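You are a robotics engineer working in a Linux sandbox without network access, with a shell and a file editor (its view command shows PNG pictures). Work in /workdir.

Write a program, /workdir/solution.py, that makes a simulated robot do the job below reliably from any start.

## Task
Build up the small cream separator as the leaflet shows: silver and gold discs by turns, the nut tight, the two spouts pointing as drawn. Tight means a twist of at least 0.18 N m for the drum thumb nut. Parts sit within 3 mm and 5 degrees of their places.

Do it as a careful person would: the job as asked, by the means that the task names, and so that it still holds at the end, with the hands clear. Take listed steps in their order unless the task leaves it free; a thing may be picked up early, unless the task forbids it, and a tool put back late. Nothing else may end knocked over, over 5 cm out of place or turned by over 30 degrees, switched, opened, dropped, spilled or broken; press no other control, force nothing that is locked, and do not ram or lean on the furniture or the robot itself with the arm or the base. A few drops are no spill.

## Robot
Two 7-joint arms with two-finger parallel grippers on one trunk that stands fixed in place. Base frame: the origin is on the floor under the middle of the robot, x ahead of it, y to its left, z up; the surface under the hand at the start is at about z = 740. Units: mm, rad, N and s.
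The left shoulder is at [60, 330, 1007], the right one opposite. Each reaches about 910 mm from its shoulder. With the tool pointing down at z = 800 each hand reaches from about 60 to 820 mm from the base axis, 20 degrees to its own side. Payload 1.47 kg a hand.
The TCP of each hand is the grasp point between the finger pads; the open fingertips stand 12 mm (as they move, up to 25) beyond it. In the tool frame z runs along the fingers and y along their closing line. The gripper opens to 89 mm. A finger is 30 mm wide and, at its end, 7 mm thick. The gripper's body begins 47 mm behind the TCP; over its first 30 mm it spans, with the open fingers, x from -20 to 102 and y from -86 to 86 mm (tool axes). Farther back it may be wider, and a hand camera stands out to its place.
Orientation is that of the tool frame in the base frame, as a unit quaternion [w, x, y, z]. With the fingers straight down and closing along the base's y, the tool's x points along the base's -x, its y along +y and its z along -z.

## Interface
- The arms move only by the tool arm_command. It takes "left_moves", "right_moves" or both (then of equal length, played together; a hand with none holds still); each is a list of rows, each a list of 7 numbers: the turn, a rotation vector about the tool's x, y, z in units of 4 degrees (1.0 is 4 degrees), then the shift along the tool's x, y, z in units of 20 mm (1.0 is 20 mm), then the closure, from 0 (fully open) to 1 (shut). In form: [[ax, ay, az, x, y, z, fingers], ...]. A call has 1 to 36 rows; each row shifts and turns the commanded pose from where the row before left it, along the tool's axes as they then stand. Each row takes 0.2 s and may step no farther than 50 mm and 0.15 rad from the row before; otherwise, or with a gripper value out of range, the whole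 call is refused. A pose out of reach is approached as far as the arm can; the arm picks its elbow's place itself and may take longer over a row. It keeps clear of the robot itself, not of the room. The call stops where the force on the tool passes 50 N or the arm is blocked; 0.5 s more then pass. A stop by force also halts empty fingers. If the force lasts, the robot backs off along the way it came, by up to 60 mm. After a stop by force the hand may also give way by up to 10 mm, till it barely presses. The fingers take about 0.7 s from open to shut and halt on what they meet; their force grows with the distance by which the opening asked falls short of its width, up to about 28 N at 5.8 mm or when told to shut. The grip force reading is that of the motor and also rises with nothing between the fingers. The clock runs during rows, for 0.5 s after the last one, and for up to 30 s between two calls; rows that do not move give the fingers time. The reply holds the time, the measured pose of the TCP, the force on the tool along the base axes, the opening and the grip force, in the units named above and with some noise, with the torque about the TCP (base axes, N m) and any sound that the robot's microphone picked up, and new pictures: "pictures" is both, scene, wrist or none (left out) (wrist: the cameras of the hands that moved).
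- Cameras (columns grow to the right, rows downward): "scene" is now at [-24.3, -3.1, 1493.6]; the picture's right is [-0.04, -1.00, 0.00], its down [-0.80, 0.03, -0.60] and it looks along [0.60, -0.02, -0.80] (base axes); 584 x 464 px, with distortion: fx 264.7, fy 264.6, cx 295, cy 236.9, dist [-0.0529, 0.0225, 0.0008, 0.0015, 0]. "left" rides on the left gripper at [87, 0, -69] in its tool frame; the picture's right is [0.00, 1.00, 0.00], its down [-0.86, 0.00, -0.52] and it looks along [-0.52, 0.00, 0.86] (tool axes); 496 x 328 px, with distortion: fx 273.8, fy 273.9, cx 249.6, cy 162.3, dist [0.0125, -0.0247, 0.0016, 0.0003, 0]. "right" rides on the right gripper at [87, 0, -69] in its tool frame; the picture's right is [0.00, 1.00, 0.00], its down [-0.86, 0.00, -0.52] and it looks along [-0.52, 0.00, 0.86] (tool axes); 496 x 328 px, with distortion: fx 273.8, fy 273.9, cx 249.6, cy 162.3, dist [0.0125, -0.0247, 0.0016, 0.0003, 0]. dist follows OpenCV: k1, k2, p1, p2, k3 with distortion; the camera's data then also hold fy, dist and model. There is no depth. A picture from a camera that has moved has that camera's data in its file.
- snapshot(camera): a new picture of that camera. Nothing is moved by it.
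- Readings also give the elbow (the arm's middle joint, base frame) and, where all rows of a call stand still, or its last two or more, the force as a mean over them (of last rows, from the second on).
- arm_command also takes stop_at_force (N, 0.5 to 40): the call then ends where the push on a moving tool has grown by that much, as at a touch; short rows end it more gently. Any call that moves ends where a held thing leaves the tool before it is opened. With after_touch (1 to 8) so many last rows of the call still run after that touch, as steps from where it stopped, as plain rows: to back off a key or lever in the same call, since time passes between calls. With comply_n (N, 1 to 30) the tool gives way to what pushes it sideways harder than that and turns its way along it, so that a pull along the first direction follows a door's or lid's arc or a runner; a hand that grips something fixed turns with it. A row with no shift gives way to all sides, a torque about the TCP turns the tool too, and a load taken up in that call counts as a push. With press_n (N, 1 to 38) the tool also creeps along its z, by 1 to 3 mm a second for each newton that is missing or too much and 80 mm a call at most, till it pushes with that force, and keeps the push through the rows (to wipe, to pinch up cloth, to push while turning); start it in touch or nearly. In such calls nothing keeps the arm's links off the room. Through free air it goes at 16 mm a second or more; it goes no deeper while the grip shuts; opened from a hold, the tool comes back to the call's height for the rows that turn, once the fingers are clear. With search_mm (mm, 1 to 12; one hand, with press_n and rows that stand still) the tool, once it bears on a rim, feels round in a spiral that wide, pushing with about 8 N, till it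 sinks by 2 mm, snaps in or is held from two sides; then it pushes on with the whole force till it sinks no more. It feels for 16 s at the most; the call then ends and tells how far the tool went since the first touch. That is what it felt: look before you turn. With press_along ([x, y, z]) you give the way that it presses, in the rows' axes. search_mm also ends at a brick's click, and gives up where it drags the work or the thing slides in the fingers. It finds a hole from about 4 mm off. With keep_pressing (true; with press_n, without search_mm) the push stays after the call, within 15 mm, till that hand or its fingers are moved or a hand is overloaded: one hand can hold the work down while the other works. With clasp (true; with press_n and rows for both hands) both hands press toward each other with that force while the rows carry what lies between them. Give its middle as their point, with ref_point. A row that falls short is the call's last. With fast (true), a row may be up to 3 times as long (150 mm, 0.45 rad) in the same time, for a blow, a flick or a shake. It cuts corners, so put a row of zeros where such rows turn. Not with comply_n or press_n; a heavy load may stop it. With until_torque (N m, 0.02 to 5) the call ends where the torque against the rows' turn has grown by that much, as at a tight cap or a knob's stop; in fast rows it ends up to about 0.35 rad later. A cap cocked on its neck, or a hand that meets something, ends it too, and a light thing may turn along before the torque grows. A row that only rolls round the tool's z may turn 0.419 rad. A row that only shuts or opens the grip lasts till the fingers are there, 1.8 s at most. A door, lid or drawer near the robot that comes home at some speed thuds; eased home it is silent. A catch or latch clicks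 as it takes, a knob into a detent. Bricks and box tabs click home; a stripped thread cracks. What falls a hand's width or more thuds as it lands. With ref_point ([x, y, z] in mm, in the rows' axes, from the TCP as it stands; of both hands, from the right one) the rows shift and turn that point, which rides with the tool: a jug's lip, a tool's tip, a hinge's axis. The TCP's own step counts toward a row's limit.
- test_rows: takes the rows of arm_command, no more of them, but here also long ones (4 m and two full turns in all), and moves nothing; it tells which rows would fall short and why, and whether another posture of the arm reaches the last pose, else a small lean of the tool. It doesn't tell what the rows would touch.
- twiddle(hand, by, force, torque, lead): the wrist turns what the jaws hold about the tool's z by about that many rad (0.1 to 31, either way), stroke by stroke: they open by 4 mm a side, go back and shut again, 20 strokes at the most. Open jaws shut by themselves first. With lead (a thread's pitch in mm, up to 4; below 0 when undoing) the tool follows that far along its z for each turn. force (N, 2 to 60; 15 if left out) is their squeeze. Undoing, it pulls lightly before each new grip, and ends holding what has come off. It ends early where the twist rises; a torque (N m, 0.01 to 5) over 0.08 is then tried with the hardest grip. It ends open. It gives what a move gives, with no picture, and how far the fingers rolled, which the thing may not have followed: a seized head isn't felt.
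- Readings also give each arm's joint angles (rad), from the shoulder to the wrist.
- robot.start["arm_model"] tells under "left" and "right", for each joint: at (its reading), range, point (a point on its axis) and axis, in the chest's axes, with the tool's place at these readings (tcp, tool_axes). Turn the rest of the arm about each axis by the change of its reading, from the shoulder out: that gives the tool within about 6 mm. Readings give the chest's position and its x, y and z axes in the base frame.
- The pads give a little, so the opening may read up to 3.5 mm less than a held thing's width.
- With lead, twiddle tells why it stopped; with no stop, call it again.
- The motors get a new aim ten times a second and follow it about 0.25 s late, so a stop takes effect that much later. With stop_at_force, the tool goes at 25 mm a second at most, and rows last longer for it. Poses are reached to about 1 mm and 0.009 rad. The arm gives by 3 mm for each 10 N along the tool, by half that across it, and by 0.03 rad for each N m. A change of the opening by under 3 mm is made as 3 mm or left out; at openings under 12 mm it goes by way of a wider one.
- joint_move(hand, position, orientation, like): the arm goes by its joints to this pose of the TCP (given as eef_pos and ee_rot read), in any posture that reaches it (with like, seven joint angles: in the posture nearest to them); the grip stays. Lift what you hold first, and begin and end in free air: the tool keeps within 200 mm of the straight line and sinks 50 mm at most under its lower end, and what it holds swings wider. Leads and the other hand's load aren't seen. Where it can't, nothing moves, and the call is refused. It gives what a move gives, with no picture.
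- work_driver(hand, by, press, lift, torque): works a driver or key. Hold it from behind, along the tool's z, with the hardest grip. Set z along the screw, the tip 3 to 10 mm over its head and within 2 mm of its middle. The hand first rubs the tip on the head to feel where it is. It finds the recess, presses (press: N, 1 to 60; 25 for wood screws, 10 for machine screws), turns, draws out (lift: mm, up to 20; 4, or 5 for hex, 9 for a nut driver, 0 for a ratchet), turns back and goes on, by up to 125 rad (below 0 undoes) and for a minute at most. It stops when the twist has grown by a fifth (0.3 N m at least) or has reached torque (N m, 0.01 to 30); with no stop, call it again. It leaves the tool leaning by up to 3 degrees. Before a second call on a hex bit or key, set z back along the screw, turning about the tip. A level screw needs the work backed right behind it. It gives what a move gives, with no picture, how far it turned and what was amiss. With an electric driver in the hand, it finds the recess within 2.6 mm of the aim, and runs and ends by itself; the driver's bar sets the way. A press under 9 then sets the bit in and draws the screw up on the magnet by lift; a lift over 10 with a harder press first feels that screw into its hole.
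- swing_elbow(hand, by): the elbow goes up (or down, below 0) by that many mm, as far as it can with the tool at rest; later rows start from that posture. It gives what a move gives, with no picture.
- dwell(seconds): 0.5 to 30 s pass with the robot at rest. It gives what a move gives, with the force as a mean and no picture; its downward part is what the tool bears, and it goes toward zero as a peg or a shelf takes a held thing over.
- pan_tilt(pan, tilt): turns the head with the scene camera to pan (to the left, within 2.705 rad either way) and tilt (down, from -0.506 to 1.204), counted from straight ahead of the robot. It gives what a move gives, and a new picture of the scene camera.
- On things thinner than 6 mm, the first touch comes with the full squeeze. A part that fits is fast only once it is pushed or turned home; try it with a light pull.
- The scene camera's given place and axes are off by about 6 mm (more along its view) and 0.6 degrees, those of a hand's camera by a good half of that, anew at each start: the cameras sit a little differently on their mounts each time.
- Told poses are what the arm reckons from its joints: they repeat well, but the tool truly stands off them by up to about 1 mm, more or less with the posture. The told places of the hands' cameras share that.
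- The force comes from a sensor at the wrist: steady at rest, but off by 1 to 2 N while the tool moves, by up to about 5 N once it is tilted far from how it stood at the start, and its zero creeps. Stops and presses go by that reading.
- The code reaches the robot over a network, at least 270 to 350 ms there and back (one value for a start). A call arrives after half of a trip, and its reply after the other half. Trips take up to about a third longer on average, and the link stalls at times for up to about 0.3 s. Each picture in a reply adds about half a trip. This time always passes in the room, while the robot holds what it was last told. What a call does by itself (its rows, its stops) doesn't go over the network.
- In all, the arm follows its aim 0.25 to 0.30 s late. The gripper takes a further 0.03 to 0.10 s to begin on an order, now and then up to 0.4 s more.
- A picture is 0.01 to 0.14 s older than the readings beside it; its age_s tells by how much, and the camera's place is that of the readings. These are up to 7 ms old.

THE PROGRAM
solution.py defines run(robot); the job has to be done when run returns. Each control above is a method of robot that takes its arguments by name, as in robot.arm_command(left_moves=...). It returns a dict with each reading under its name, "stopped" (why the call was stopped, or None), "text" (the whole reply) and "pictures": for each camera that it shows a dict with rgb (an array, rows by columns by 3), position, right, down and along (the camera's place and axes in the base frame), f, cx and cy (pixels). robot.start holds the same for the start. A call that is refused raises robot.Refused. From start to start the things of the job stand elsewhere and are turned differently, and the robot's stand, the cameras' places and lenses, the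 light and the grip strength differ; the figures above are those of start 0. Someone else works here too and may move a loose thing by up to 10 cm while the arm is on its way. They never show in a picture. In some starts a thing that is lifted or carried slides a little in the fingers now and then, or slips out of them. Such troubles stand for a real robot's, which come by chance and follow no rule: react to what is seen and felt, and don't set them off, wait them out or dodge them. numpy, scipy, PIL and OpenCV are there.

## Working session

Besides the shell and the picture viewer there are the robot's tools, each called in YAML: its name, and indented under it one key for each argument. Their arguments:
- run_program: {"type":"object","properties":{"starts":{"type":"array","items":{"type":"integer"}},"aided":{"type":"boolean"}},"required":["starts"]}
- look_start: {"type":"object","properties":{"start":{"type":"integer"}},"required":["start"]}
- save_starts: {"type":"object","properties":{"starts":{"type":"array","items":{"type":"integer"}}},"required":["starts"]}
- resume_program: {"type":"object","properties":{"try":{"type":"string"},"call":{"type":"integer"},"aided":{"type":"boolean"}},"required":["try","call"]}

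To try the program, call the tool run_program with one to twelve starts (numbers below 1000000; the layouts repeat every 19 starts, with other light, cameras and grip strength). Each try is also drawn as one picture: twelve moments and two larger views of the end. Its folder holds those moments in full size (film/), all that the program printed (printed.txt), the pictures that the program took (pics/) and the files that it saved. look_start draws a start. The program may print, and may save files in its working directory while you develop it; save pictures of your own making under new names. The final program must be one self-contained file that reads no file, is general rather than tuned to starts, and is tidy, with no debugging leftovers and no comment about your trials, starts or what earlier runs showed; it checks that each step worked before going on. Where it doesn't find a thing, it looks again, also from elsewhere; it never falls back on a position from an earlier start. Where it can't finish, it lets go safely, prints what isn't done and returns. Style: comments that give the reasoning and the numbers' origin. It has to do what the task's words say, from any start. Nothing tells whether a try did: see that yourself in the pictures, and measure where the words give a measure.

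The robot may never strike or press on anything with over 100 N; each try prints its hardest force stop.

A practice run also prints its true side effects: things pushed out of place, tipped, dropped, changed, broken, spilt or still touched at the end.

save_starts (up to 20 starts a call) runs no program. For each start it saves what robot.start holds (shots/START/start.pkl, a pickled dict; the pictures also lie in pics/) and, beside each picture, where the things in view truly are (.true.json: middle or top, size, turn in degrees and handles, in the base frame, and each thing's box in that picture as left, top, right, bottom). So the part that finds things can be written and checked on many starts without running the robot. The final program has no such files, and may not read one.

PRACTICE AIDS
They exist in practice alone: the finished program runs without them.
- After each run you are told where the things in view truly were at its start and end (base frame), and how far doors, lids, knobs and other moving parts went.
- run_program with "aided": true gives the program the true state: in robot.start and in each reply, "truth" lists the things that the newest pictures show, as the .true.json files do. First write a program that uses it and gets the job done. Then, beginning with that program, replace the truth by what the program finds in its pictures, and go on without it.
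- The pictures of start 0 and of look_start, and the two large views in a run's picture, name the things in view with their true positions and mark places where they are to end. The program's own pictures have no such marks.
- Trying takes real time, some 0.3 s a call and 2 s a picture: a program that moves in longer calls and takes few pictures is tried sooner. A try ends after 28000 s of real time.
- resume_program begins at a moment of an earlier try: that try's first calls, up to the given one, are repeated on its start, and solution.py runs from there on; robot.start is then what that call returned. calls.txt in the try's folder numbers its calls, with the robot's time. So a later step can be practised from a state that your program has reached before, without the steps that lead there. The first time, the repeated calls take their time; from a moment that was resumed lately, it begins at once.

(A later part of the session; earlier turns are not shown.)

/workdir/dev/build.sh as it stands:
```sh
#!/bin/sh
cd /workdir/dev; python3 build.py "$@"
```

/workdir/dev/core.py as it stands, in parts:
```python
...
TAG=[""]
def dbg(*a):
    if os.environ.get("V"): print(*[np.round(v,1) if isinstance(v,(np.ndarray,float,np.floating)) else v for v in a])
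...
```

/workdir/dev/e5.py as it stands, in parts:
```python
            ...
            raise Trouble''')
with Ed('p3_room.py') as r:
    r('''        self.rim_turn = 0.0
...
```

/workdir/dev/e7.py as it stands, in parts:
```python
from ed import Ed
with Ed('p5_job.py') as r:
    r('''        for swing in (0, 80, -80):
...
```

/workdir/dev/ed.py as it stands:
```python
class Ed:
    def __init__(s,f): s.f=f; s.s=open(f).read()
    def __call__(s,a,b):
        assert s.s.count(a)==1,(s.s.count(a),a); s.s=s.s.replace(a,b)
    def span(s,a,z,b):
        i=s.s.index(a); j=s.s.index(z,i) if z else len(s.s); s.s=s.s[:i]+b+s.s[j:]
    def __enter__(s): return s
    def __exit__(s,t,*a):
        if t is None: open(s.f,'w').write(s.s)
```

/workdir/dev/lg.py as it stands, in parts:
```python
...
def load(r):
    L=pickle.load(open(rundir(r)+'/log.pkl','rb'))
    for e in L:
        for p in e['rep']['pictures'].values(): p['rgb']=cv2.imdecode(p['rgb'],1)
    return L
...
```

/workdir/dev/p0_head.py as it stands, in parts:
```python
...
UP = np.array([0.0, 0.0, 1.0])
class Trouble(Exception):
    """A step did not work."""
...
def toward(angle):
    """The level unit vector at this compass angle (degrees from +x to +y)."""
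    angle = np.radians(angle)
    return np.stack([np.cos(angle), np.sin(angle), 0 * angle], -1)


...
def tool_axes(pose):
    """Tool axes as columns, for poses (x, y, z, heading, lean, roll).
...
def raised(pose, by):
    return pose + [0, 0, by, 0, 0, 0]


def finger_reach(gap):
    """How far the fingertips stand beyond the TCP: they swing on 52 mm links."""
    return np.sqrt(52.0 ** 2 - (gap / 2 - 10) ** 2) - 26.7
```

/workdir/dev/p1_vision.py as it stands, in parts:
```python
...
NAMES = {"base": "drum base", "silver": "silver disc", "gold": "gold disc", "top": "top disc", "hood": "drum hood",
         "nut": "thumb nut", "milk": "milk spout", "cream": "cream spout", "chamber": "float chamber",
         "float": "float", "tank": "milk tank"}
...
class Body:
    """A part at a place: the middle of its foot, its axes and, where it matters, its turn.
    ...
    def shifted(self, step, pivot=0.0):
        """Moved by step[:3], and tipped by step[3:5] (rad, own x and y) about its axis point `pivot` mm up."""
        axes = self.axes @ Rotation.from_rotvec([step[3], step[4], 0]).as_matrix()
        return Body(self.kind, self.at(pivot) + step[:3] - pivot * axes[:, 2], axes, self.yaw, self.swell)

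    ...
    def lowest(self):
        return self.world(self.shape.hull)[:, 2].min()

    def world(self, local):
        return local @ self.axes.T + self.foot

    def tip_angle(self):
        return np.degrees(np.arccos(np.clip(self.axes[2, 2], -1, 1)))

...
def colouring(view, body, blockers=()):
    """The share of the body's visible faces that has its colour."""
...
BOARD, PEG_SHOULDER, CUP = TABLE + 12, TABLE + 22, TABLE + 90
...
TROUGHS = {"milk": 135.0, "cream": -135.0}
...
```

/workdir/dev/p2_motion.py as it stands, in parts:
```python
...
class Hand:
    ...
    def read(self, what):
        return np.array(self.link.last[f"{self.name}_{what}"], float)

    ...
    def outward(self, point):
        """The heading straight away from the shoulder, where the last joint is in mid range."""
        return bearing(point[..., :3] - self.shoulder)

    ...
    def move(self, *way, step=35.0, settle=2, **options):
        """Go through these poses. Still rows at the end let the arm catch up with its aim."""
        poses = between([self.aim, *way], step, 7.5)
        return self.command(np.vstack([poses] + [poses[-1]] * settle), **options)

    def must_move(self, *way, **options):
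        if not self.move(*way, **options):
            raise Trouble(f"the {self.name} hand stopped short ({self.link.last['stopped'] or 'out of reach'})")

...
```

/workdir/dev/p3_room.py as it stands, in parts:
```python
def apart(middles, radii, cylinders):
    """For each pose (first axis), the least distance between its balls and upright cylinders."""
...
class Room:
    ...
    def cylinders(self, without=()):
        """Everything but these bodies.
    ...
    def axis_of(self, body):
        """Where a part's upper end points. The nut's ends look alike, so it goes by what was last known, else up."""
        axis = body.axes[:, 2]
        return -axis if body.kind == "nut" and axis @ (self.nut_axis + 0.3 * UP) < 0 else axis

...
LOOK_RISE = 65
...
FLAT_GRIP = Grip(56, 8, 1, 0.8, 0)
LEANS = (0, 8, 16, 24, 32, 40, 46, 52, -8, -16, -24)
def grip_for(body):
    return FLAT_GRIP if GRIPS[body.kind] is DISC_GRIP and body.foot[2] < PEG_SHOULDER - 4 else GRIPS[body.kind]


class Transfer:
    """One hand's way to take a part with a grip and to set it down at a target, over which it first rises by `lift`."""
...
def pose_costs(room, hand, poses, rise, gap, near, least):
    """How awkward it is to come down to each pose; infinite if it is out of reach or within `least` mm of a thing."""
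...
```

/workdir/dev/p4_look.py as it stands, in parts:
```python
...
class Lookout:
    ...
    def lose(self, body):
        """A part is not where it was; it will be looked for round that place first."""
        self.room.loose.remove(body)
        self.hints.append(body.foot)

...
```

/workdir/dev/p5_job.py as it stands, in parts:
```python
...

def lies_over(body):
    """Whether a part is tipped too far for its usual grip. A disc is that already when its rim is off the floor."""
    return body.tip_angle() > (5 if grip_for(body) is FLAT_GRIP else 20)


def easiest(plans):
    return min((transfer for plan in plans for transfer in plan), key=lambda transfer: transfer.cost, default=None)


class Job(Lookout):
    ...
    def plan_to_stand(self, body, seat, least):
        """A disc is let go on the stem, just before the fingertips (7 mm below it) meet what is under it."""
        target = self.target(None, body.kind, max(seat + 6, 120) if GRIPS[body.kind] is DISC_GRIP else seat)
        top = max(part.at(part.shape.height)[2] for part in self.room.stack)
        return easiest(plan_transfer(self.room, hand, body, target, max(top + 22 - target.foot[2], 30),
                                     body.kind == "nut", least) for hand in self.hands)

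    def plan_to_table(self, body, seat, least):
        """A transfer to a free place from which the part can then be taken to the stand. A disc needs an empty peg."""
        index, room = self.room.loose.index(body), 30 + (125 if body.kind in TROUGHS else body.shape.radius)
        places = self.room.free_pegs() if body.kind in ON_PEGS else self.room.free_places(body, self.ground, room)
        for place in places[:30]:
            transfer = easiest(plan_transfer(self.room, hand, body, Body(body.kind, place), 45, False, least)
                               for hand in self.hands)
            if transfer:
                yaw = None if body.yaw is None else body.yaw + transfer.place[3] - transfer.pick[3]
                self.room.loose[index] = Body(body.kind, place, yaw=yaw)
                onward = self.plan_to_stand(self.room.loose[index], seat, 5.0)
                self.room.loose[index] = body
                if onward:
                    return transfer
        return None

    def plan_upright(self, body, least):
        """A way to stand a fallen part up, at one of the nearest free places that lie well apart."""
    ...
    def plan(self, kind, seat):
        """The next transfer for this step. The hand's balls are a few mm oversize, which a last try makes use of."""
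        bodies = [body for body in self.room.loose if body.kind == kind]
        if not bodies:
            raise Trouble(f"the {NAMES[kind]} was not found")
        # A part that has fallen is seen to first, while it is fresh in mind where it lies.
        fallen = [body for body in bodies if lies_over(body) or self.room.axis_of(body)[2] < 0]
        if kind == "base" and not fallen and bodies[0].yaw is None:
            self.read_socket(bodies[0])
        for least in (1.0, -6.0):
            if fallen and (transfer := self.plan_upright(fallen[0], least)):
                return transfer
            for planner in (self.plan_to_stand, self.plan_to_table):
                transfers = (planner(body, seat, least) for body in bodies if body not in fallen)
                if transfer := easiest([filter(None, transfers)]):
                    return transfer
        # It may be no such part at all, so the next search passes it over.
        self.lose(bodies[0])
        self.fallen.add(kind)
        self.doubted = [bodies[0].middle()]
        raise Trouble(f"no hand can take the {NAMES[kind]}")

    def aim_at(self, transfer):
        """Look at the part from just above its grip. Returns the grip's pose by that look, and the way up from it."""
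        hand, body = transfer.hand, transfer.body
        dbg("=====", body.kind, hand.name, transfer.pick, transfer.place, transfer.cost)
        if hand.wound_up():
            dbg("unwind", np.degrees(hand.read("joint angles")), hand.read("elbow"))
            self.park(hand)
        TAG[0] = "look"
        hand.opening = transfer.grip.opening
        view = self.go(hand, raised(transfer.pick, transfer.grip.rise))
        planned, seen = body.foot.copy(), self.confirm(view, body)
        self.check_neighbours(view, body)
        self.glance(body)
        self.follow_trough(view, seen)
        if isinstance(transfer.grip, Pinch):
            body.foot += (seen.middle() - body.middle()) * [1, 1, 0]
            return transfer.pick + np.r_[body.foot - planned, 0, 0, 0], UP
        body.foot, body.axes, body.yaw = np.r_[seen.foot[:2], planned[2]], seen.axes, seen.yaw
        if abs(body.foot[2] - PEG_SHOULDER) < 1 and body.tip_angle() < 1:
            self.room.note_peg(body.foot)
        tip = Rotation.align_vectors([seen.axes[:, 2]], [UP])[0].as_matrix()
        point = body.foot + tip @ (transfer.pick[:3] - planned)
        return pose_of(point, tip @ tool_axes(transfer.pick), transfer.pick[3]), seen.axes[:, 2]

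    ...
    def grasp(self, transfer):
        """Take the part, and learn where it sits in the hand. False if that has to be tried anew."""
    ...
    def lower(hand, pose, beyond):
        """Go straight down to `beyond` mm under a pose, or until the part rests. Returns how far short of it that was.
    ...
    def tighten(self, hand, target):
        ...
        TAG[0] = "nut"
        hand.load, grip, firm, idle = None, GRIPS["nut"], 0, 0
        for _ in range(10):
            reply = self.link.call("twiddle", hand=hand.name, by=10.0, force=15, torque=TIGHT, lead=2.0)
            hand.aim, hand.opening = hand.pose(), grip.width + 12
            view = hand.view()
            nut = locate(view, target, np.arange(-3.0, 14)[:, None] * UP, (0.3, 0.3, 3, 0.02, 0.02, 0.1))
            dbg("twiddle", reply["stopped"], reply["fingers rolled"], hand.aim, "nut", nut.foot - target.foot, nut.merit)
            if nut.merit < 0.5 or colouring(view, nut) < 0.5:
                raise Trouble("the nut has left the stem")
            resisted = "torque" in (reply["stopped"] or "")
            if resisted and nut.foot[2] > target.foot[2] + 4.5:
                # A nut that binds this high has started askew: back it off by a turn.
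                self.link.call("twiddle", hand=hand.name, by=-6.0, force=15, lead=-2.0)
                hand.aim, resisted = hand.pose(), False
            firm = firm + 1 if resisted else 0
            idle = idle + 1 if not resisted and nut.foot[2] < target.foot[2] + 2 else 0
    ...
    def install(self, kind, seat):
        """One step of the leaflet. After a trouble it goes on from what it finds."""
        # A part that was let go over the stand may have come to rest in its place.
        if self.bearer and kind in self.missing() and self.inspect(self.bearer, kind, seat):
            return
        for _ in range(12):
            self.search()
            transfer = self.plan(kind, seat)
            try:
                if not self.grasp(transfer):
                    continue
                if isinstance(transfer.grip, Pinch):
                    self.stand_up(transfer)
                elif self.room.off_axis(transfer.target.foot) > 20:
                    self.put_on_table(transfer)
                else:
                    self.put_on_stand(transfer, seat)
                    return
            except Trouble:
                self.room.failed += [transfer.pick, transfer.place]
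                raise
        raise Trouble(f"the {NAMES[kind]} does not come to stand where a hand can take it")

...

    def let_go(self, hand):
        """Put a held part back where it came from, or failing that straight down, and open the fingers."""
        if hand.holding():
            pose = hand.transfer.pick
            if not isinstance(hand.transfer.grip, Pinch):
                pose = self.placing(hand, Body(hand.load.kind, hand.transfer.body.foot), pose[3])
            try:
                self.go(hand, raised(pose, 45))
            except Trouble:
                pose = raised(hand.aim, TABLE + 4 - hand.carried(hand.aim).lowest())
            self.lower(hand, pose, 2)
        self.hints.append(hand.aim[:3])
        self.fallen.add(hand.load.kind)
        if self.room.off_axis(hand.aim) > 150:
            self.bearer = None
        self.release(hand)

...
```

View /workdir/runs/038_start81/film.png

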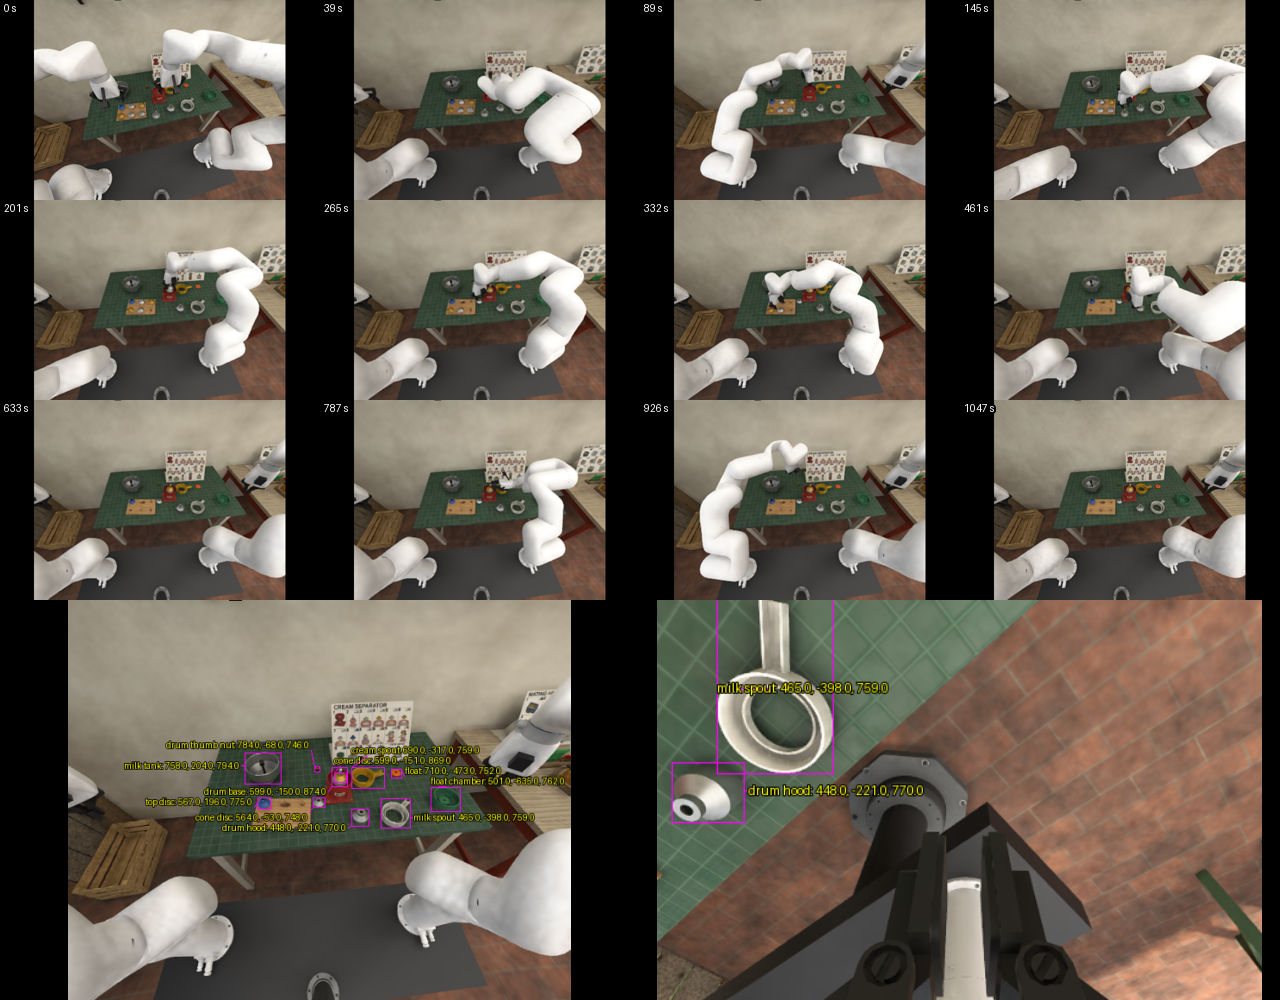

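```bash
cd /workdir/dev; for s in 69 83 73; do d=../runs/038_start$s; echo "--- $s"; grep -B7 -A9 -E "TROUBLE (the nut has|the milk spout does|the hand met)" $d/dbg.txt | cut -c1-175; done
```

```text
--- 69
[153] gap 26.8 24.7 [-0.8 -0.2  0.4]
[153] shut [0.16 0.6  0.  ] 0.92 0.16
[154] held [-0.22 -0.09  0.02] tip 0.42 0.99 0.98 0.92 26.8
[155] held [-0.03  0.21  0.39] tip 0.35 0.97 0.59 0.92 26.8
[156] held [-0.56  0.13  0.6 ] tip 0.7 0.96 0.91 0.92 26.8
[158] placed 9.79 [-0.7 -0.4  0.8] 26.8 [0. 0. 0.]
[160] twiddle None 10.0 [ 550.5  -100.9   938.1   -74.31   -0.05    0.25] nut [-0.18 -0.04  7.16] 0.99
[160] TROUBLE the nut has left the stem 
[166] check nut [-0.   -0.01  6.85] tip 1.76 0.79 1.0
[167] check nut [-0.    0.    7.14] tip 0.82 1.0 1.0
[168] check nut [-0.    0.    5.62] tip 0.54 0.89 1.0
[168] ===== nut right [ 549.88 -100.27  939.24   25.12    0.      0.  ] [ 549.82 -100.77  932.02   25.07    0.      0.  ] -57.5
[170] look nut [ 2.35  1.46 -0.03] 0.98 1.0
[173] down 0.85 1.3
[174] gap 26.8 22.8 [-0.4  0.   0.4]
[174] shut [ 1.28 -0.34 -0.  ] 0.78 -0.14
[176] twiddle None 10.0 [550.   -99.3  935.9   -8.14   0.55  -1.23] nut [ 0.02 -0.12  3.39] 1.0
--- 83
[194]   trough 131.75
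[195] check milk [ 1.27  0.85 -0.04] tip 0.25 0.97 1.0
[195]   trough None
[196] check milk [1.32 0.77 0.49] tip 0.13 0.97 0.99
[196]   trough 131.75
[197] check milk [0.96 0.62 0.05] tip 0.32 0.98 1.0
[197]   trough None
[197] TROUBLE the milk spout does not sit right 
[203] ===== milk right [ 637.8  -138.52  892.73   43.13    0.      0.  ] [ 639.16 -139.64  893.22   46.38    0.      0.  ] -53.19
[204] look milk [ 0.22 -0.59 -0.48] 0.98 1.0
[205]   trough 0.0
[207] down 0.92 0.52
[208] gap 5.9 27.1 [-0.1  1.2  0.4]
[208] shut [-0.04 -0.54 -0.71] 0.81 0.34
[209] held [-0.44 -0.15  0.11] tip 0.43 0.84 0.7 0.81 5.9
[210] held [ 0.02 -0.03  0.21] tip 0.19 0.83 0.81 0.84 5.9
[211] held [-0.28 -0.14 -0.  ] tip 0.13 0.84 0.67 0.84 5.9
--- 73
[176] twiddle the twist at the wrist rose to the torque asked for 0.63 [ 548.3    -0.1   933.6  -112.02   -0.06   -0.1 ] nut [ 0.17 -0.03  0.63] 0.95
[178]   TEXT twiddle ['stopped: the twist at the wrist rose to the torque asked for']
[179] twiddle the twist at the wrist rose to the torque asked for 0.18 [ 548.2   -0.3  933.7 -139.4   -0.     0. ] nut [ 0.02 -0.01  0.5 ] 0.89
[185] check nut [0.   0.   0.26] tip 1.01 0.92 1.0
[185] ===== milk right [ 474.16 -269.4   788.85   44.78    0.      0.  ] [567.09 -51.08 893.23  20.53   0.     0.  ] -53.44
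[187] look milk [-0.13 -0.12 -0.28] 0.92 1.0
[188]   trough -0.25
[190] TROUBLE the hand met something over the milk spout 
[195] search ['milk', 'cream', 'chamber'] [ 435.79 -230.98  740.  ] 0
[196]   stock milk [ 496. -303.  740.] 0.94
[196]   stock chamber [ 526. -425.  740.] 1.0
[196] search ['cream'] [ 642.52 -184.73  740.  ] 0
[197]   stock cream [ 645. -186.  740.] 0.98
[197] ===== milk right [ 482.91 -249.82  788.83   13.6     0.      0.  ] [560.17  52.71 893.23 -12.9    0.     0.  ] -50.61
[198] look milk [ 0.51 -0.51 -0.23] 0.96 1.0
[199]   trough -0.25
[201] down 0.89 0.83
```

```bash
cd /workdir/dev; cat > /tmp/e.py <<'EOF'
from ed import Ed
s=open('p3_room.py').read()
s+='''

class Fingertip:
    """No grip at all: the shut fingers bear on a low part from above, to drag it to where it can be taken."""

    opening, rise = 0.0, LOOK_RISE


def drag_shifts(room, body, ground):
    """Level shifts that leave a low part sure to be on the table and scrape nothing on the way, the shortest first."""
    middle, others = body.middle(), room.cylinders([body])[:-1]
    others = others[others[:, 3] > body.lowest() + 2.5]
    outline = cv2.convexHull(np.float32([middle, *ground])[:, :2].copy())
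    for length in (50, 90, 130, 170):
        shifts, scrapes = length * toward(np.arange(0.0, 360, 10)), []
        for shift in shifts:
            line = np.linspace(middle, middle + shift, 12) - 200 * UP
            free = np.minimum(apart(line[:, None], body.shape.radius, others), 5)
            # The cylinders are oversize, so the part may stay as near to them as it already is.
            fits = cv2.pointPolygonTest(outline, line[-1, :2].tolist(), True) > -20 and free.min() > min(free[0], 0) - 3
            scrapes.append(-free.sum() if fits and free[-1] > 0 else np.inf)
        yield from (shifts[index] for index in np.argsort(scrapes) if np.isfinite(scrapes[index]))


def plan_drag(room, hand, body, shift):
    """This hand's way to drag a part by this shift, with the fingertips' lowest edge on its middle."""
    poses = np.array([(0, 0, 0, hand.outward(body.foot) + turn, lean, 0) for turn in range(-140, 141, 10)
                      for lean in LEANS])
    edges = np.c_[-15 * np.sign(poses[:, 4]), np.tile((0, finger_reach(0)), (len(poses), 1))]
    top = np.r_[body.middle()[:2], body.world(body.shape.hull)[:, 2].max()]
    poses[:, :3] = top - np.einsum("nij,nj->ni", tool_axes(poses), edges)
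    step = np.r_[shift, 0, 0, 0]
    costs = np.maximum.reduce([pose_costs(room, hand, poses + share * step, LOOK_RISE, 0, [body], 3.0)
                               for share in np.linspace(0, 1, 5)]) + 0.2 * abs(poses[:, 4] - 16)
    if np.isfinite(costs.min()):
        pick = poses[costs.argmin()]
        yield Transfer(hand, Fingertip(), body, pick, body.shifted(step), pick + step, 40, costs.min())
'''
open('p3_room.py','w').write(s)
with Ed('p5_job.py') as r:
    r('''        index, room = self.room.loose.index(body), 30 + (125 if body.kind in TROUGHS else body.shape.radius)
''','''        room = 30 + (125 if body.kind in TROUGHS else body.shape.radius)
''')
    r('''                self.room.loose[index] = Body(body.kind, place, yaw=yaw)
                onward = self.plan_to_stand(self.room.loose[index], seat, 5.0)
                self.room.loose[index] = body
                if onward:
                    return transfer
        return None
''','''                if self.can_go_on(body, Body(body.kind, place, yaw=yaw), seat):
                    return transfer
        return None

    def plan_away(self, body, seat):
        """A way to drag a low part out of a corner or into reach. One under 30 mm high slides before it topples."""
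        if body.shape.height < 30 and body.lowest() < PEG_SHOULDER - 4:
            for shift in drag_shifts(self.room, body, self.ground):
                transfer = easiest(plan_drag(self.room, hand, body, shift) for hand in self.hands)
                if transfer and self.can_go_on(body, transfer.target, seat):
                    return transfer
        return None

    def can_go_on(self, body, moved, seat):
        """Whether a hand could take this part with room to spare, once it was moved like this."""
        index = self.room.loose.index(body)
        self.room.loose[index] = moved
        onward = self.plan_upright(moved, 5.0) if self.lies_over(moved) else self.plan_to_stand(moved, seat, 5.0)
        self.room.loose[index] = body
        return onward is not None

    def lies_over(self, body):
        """Whether a part is tipped too far for its usual grip. A disc is that already when its rim is off the floor."""
        return body.tip_angle() > (5 if grip_for(body) is FLAT_GRIP else 20) or self.room.axis_of(body)[2] < 0
''')
    r('''def lies_over(body):
    """Whether a part is tipped too far for its usual grip. A disc is that already when its rim is off the floor."""
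    return body.tip_angle() > (5 if grip_for(body) is FLAT_GRIP else 20)


''','')
    r("fallen = [body for body in bodies if lies_over(body) or self.room.axis_of(body)[2] < 0]","fallen = [body for body in bodies if self.lies_over(body)]")
    r('''                if transfer := easiest([filter(None, transfers)]):
                    return transfer
''','''                if transfer := easiest([filter(None, transfers)]):
                    return transfer
            if least > 0 and (transfer := self.plan_away(bodies[0], seat)):
                return transfer
''')
    r("        if isinstance(transfer.grip, Pinch):\n            body.foot +=","        if not isinstance(transfer.grip, Grip):\n            body.foot +=")
    r('''                if not self.grasp(transfer):
                    continue
                if isinstance(transfer.grip, Pinch):
''','''                if isinstance(transfer.grip, Fingertip):
                    self.drag(transfer)
                elif not self.grasp(transfer):
                    continue
                elif isinstance(transfer.grip, Pinch):
''')
    r('''    def let_go(self, hand):''','''    def drag(self, transfer):
        """Slide a part along under the fingertips. Where it then lies has to be seen."""
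        hand, body = transfer.hand, transfer.body
        pose = self.aim_at(transfer)[0]
        TAG[0] = "drag"
        self.lose(body)
        self.fallen.add(body.kind)
        hand.must_move(raised(pose, 30), settle=0)
        if self.lower(hand, pose, 8) > 5:
            raise Trouble(f"the hand met something over the {NAMES[body.kind]}")
        # 1.5 mm lower, the fingers bear on it with some 5 N.
        start = raised(hand.aim, -1.5)
        dbg("drag", hand.aim - pose, hand.read("wrist_force"))
        hand.move(start, start + transfer.place - transfer.pick, step=5, stop_at_force=15, pictures="wrist")
        dbg("dragged", hand.aim - transfer.place, hand.read("wrist_force"))
        self.hints.append(hand.aim[:3])
        hand.must_move(raised(hand.aim, transfer.lift), step=10)

    def let_go(self, hand):''')
    r("if nut.merit < 0.5 or colouring(view, nut) < 0.5:","if nut.merit < (0.5 if colouring(view, nut) > 0.5 else 0.8):")
EOF
PYTHONPATH=. python3 /tmp/e.py; ./build.sh; cat build.py; cat core.py | head -40; python3 - <<'EOF'
import pickle
print(sorted(pickle.load(open('/workdir/runs/038_start81/states.pkl','rb'))), sorted(pickle.load(open('/workdir/runs/037_start73/states.pkl','rb'))))
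EOF
sed -n 115,124p ../runs/038_start81/calls.txt | cut -c1-150
```

```text
# build.py [inject=P] [state=RUN:start:call] [count=N] [tries=N]
import sys,glob,ast,pickle
o=dict(a.split('=') for a in sys.argv[1:])
src=''.join(open(f).read() for f in sorted(glob.glob('/workdir/dev/p[0-9]_*.py')))
if 'final' in o:
    import re
    src=''.join(l for l in src.splitlines(True) if not re.match(r'\s*(if .*: )?(dbg\(|TAG\[0\])',l))
    assert 'dbg' not in src and 'TAG' not in src
    ast.parse(src); open('/workdir/solution.py','w').write(src); sys.exit()
cfg=f"INJECT = {o.get('inject',0)}\nCOUNT = {o.get('count',20)}\nTRIES = {o.get('tries','TRIES')}\n"
cfg+=f"PREP = {[[p.split(',')[0],*map(int,p.split(',')[1:])] for p in o['prep'].split(';')] if 'prep' in o else []}\n"
if 'state' in o:
    import numpy as np
    r,s,c=o['state'].split(':'); d=glob.glob(f'/workdir/runs/{int(r):03d}_start{s}*')[0]
    S=pickle.load(open(d+'/states.pkl','rb'))
    def plain(v): return {k:plain(x) for k,x in v.items()} if isinstance(v,dict) else [plain(x) for x in v] if isinstance(v,(list,tuple)) else v.tolist() if hasattr(v,'tolist') else v
    if int(c) not in S: print('calls with state',list(S)); sys.exit(1)
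    cfg+=f"STATE = {plain(S[int(c)])!r}\n"
src+=open('/workdir/dev/hook.py').read().replace('#CONFIG\n',cfg)
if 'exp' in o: src+=open('/workdir/dev/'+o['exp']).read()
ast.parse(src); open('/workdir/solution.py','w').write(src)
from lg import *
for f in sorted(glob.glob('/workdir/dev/p[0-9]_*.py')): exec(compile(open(f).read(),f,'exec'))
def tool_of(rep,h):
    p=np.array(rep[h+'_eef_pos'],float); return pose_of(p,Rotation.from_quat(np.roll(rep[h+'_ee_rot'],-1)).as_matrix(),0)
def views(L,tag=None,mounts={}):
    out=[]; last={}
    for e in L:
        last={**last,**e['rep']}
        for c,p in e['rep']['pictures'].items():
            if tag is None or e['tag']==tag:
                v=View(p) if c=='scene' else View(p,mounts.get(c,np.zeros(6)),tool_of(last,c),last[c+'_finger_gap'])
                v.cam=c; v.n=e['n']; out.append(v)
    return out
def truth(s):
    seen={}
    for c in ['scene','left','right']:
        for t in json.load(open(f'/workdir/shots/{s%19}/pics/000_{c}.true.json'))['things']: seen[(t['name'],tuple(t['centre']))]=t
    return list(seen.values())
STAND={0:(550,0),1:(500,-100),2:(600,-150),3:(650,-100),4:(550,-150),5:(600,-150),6:(550,-150),7:(600,-100),9:(650,-100),10:(500,-100),11:(450,-50),12:(550,-100),13:(500,-100),14:(650,-150),15:(550,0),16:(550,0),17:(550,-50),18:(600,-100)}
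SURV=[1,3,4,5,6,7,9,10,11,13,16,18]
def overlay(v,bodies,sc=3,half=None,centre=None,blockers=(),color=(0,255,255)):
    im=cv2.resize(v.rgb.clip(0,255).astype(np.uint8),None,fx=sc,fy=sc,interpolation=cv2.INTER_CUBIC)
    for b in bodies:
        pts,_,_,_=visible_outline(v,b,blockers)
        for p in (v.project(b.world(pts))+.5)*sc-.5:
            cv2.circle(im,tuple(int(x) for x in np.round(p)),0 if sc<3 else 1,color,-1)
    if half:
        c=v.project((bodies[0].at(bodies[0].shape.height*.8) if centre is None else centre)[None])[0]*sc
        im=cv2.getRectSubPix(im,(int(2*half*sc),int(2*half*sc)),tuple(float(x) for x in np.round(c)))
    return im
TNAMES={'drum base':'base','cone disc':'silver','top disc':'top','drum hood':'hood','milk spout':'milk','cream spout':'cream','float chamber':'chamber','float':'float','milk tank':'tank','drum thumb nut':'nut'}
def true_bodies(s):
    out=[]
    for t in truth(s):
        if t['name'] in TNAMES:
            k=TNAMES[t['name']]; f=np.r_[t['centre'][:2],t['foot_top_z'][0]]
            if k in('milk','cream'): f=f-33*toward(t['yaw'])
            out.append(Body(k,f,yaw=t['yaw']))
    if STAND.get(s%19): out.append(Body('stand',[*STAND[s%19],740],yaw=0))
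    return out
[27, 43, 57, 71, 83, 104, 118, 123, 152, 162, 188, 197] [26, 41, 55, 69, 83, 99, 117, 154, 163, 221]
115 395.1 s arm_command
116 396.5 s arm_command
117 398.5 s arm_command
118 401.2 s arm_command
119 402.8 s joint_move
120 404.3 s arm_command
121 406.3 s arm_command
122 410.9 s arm_command
123 412.5 s joint_move
124 418.1 s arm_command
```

```bash
cd /workdir/dev; grep -E "^\[(15[0-9]|16[0-3])\]" ../runs/037_start73/dbg.txt | cut -c1-150; ./build.sh state=38:81:118 count=1
```

```text
[154] search ['gold'] [719.71 178.13 740.  ] 0
[155]   strays gold [([801.0, 210.0, 770.0], 0.73), ([807.0, 213.0, 748.0], 0.97), ([802.0, 211.0, 748.0], 0.97)]
[157]   measure gold [807.58 212.8  746.81] tip 0.42 low -1.65 0.99
[157] TROUBLE no hand can take the gold disc 
[163] search ['gold'] [807.53 212.83 740.  ] 0
```

resume_program:
  try: "runs/038_start81"
  call: 118
  aided: true

```text
start 81: the program ran to its end; ended at 746 s after 119 calls; force stops 0; side effects: none; picture: runs/039_start81/film.png
truly, at the start (base frame, mm): drum base middle [423.0, -84.0, 779.0], turned -87.0 degrees; cone disc middle [558.0, 109.0, 771.0], turned -96.0 degrees; cone disc middle [479.0, 205.0, 771.0], turned -96.0 degrees; cone disc middle [462.0, 30.0, 771.0], turned -96.0 degrees; cone disc middle [549.0, 21.0, 771.0], turned -96.0 degrees; cone disc middle [470.0, 118.0, 771.0], turned -96.0 degrees; top disc middle [567.0, 196.0, 775.0], turned -96.0 degrees; drum hood middle [448.0, -221.0, 770.0], turned -5.0 degrees; milk spout middle [465.0, -398.0, 759.0], turned -51.0 degrees; cream spout middle [690.0, -317.0, 759.0], turned -73.0 degrees; float chamber middle [501.0, -635.0, 762.0], turned 64.0 degrees; float middle [710.0, -473.0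, 752.0], turned 58.0 degrees; milk tank middle [758.0, 204.0, 794.0], turned 126.0 degrees; drum thumb nut middle [784.0, -68.0, 746.0], turned 78.0 degrees; peg board middle [514.0, 113.0, 760.0], turned -96.0 degrees
truly, at the end (base frame, mm): drum base middle [599.0, -150.0, 874.0], turned -89.0 degrees; cone disc middle [599.0, -149.0, 874.0], turned 124.0 degrees; cone disc middle [599.0, -151.0, 869.0], turned -99.0 degrees; cone disc middle [599.0, -150.0, 854.0], turned -114.0 degrees; cone disc middle [600.0, -150.0, 859.0], turned -117.0 degrees; cone disc middle [600.0, -149.0, 864.0], turned -86.0 degrees; top disc middle [567.0, 196.0, 775.0], turned -96.0 degrees; drum hood middle [448.0, -221.0, 770.0], turned -5.0 degrees; milk spout middle [465.0, -398.0, 759.0], turned -51.0 degrees; cream spout middle [690.0, -317.0, 759.0], turned -73.0 degrees; float chamber middle [501.0, -635.0, 762.0], turned 64.0 degrees; float middle [710.0, -473.0, 752.0], turned 58.0 degrees; milk tank middle [758.0, 204.0, 794.0], turned 126.0 degrees; drum thumb nut middle [784.0, -68.0, 746.0], turned 78.0 degrees; separator stand crank middle [702.0, -150.0, 781.0], turned to 0.0 degrees (shut 0.0, open 360.0); peg board middle [514.0, 113.0, 760.0], turned -96.0 degrees
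truly, parts that move: separator stand crank turns from 0 (shut) to 360 (open) degrees: 0 at the start, 0 to 0 on the way, 0 at the end
Trouble: the right hand stopped short (stopped in row 6 (right hand): the held thing left the tool; the commanded pose is now the measured one).
Trouble: the right hand stopped short (stopped in row 5 (right hand): the held thing left the tool; the commanded pose is now the measured one).
calls 119 cpu 37.5
```

```bash
cd /workdir/dev; cut -c1-170 ../runs/039_start81/dbg.txt | grep -v strays | head -120; python3 lg.py 39:81 look,drag,shut,lift 0.9 4
```

```text
[0] ===== silver right [570.35 -56.82 784.02 -31.21  16.     0.  ] [521.11 -65.5  784.02 -31.21  16.     0.  ] -23.87
[1] look silver [ 0.28 -0.26 -0.13] 1.0 1.0
[5] drag [ 0.56  0.48 -1.82  0.34 -0.08 -0.25] [ 0.1 -0.3 -0.1]
[6] dragged [ 0.78 -0.06 -3.25  0.33 -0.04 -0.25] [ 0.8 -0.2  2.5]
[7] search ['silver'] [564.04 -53.09 740.  ] 0
[11]   measure silver [516.89 -64.54 747.73] tip 0.45 low -0.74 0.98
[11] ===== silver right [516.83 -64.58 763.09  90.     0.     0.  ] [ 599.54 -149.13  893.77   18.5     0.      0.  ] -36.5
[12] look silver [ 0.29  0.11 -0.28] 0.98 0.96
[17] touch -4.49 -2.99 [ 0.8 -1.2  3.2]
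[17] down 0.93 0.82
[18] gap 51.1 15.2 [-2.8 -2.4 12.2]
[18] stays down 0.0
[20] ===== silver right [517.12 -64.47 763.09  90.     0.     0.  ] [ 599.54 -149.13  893.77   18.5     0.      0.  ] -36.46
[21] look silver [ 2.71  1.29 -0.31] 0.99 0.95
[26] touch -4.39 -2.89 [ 0.4 -1.4  3.3]
[26] down 0.93 0.82
[27] gap 49.3 11.4 [ 0.5 -0.5 11. ]
[27] stays down 15.0
[29] ===== silver right [519.83 -63.18 763.09 105.     0.     0.  ] [ 599.54 -149.13  893.77   18.5     0.      0.  ] -37.7
[30] look silver [ 4.92  2.28 -0.24] 0.98 0.96
[35] touch -4.86 -3.29 [-0.1 -1.   4. ]
[35] down 0.96 0.82
[36] gap 49.0 22.5 [-5.9 -2.8 16.6]
[36] stays down 15.0
[38] ===== silver right [524.75 -60.9  763.09 105.     0.     0.  ] [ 599.54 -149.13  893.77   18.5     0.      0.  ] -33.79
[39] look silver [ 2.81  1.05 -0.26] 0.99 0.97
[44] touch -4.59 -3.09 [ 0.5 -1.6  3.4]
[44] down 0.96 0.82
[45] gap 50.8 14.1 [-3.8 -2.2 13.9]
[45] stays down 30.0
[47] ===== silver right [527.56 -59.85 763.09  90.     0.     0.  ] [ 599.54 -149.13  893.77   18.5     0.      0.  ] -40.17
[48] look silver [ 3.1   1.76 -0.32] 1.0 0.96
[53] touch -4.31 -2.89 [ 0.2 -1.1  3.2]
[53] down 0.92 0.83
[54] gap 54.0 15.5 [-1.7 -0.8  7.4]
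[55] shut [ 0.56  1.1  -0.  ] 1.0 -0.16
[56] held [-0.6   0.02  0.48] tip 0.42 0.92 0.89 1.0 54.0
[57]   TEXT arm_command ['stopped in row 6 (right hand): the held thing left the tool; the commanded pose is now the measured one']
[57] TROUBLE the right hand stopped short (stopped in row 6 (right hand): the held thing left the tool; the commanded pose is now the measured one) 
[62] search ['silver'] [ 431.1 -127.2  740. ] 0
[66]   measure silver [ 474.46 -103.57  747.85] tip 0.15 low -0.47 0.98
[66] ===== silver right [ 474.45 -103.55  763.09   30.      0.      0.  ] [ 599.54 -149.13  893.77   48.5     0.      0.  ] -54.62
[67] look silver [ 0.47  0.04 -0.3 ] 1.0 0.98
[72] touch -4.71 -3.29 [-1.8 -2.   4.4]
[72] down 0.94 0.82
[73] gap 55.4 27.0 [-1.4 -2.6  8.6]
[73] stays down 45.0
[75] ===== silver right [ 474.92 -103.51  763.09  105.      0.      0.  ] [ 599.54 -149.13  893.77   48.5     0.      0.  ] -47.86
[76] look silver [ 0.57  1.2  -0.29] 0.98 0.93
[81] touch -4.64 -3.29 [-0.8 -1.1  3.9]
[81] down 0.97 0.82
[82] gap 54.4 16.0 [-1.  -0.9  7.5]
[83]   TEXT arm_command ['stopped in row 10 (right hand): the held thing left the tool; the commanded pose is now the measured one']
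[83] stays down 45.0
[85] ===== silver right [ 475.49 -102.31  763.09  105.      0.      0.  ] [ 599.54 -149.13  893.77   48.5     0.      0.  ] -47.87
[86] look silver [ 1.07 -0.69 -0.3 ] 0.99 0.93
[91] touch -4.44 -3.09 [-1.1 -1.7  4.5]
[91] down 0.95 0.82
[92] gap 54.0 15.6 [-0.7 -1.8  7.9]
[93] shut [ 1.87  1.48 -0.  ] 0.95 -0.19
[94]   TEXT arm_command ['stopped in row 5 (right hand): the held thing left the tool; the commanded pose is now the measured one']
[94] TROUBLE the right hand stopped short (stopped in row 5 (right hand): the held thing left the tool; the commanded pose is now the measured one) 
[99] search ['silver'] [ 476.6 -102.9  740. ] 0
[102]   measure silver [ 478.32 -102.37  747.43] tip 0.2 low -0.92 0.97
[102] ===== silver right [ 478.29 -102.36  763.09  135.      0.      0.  ] [ 599.54 -149.13  893.77  -11.5     0.      0.  ] -43.65
[103] look silver [ 0.14 -0.12 -0.26] 0.97 0.94
[108] touch -4.81 -3.39 [-1.1 -1.5  4.2]
[108] down 0.96 0.82
[109] gap 54.0 15.9 [-1.3 -2.5  8.2]
[110] shut [ 0.29  2.34 -0.  ] 0.84 -0.24
[111] held [-0.71  0.37  0.45] tip 0.55 0.78 0.61 0.84 54.0
[112] held [-0.33 -0.66  0.05] tip 0.98 0.86 0.49 0.84 54.0
[113] held [-0.83 -0.72  0.87] tip 0.89 0.78 0.46 0.84 54.0
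[116] placed -0.95 [ 0.2 -1.  -0.3] 54.0 [0. 0. 0.]
[119] check silver [-0.   0.   3.6] tip 1.32 0.65 0.97
```

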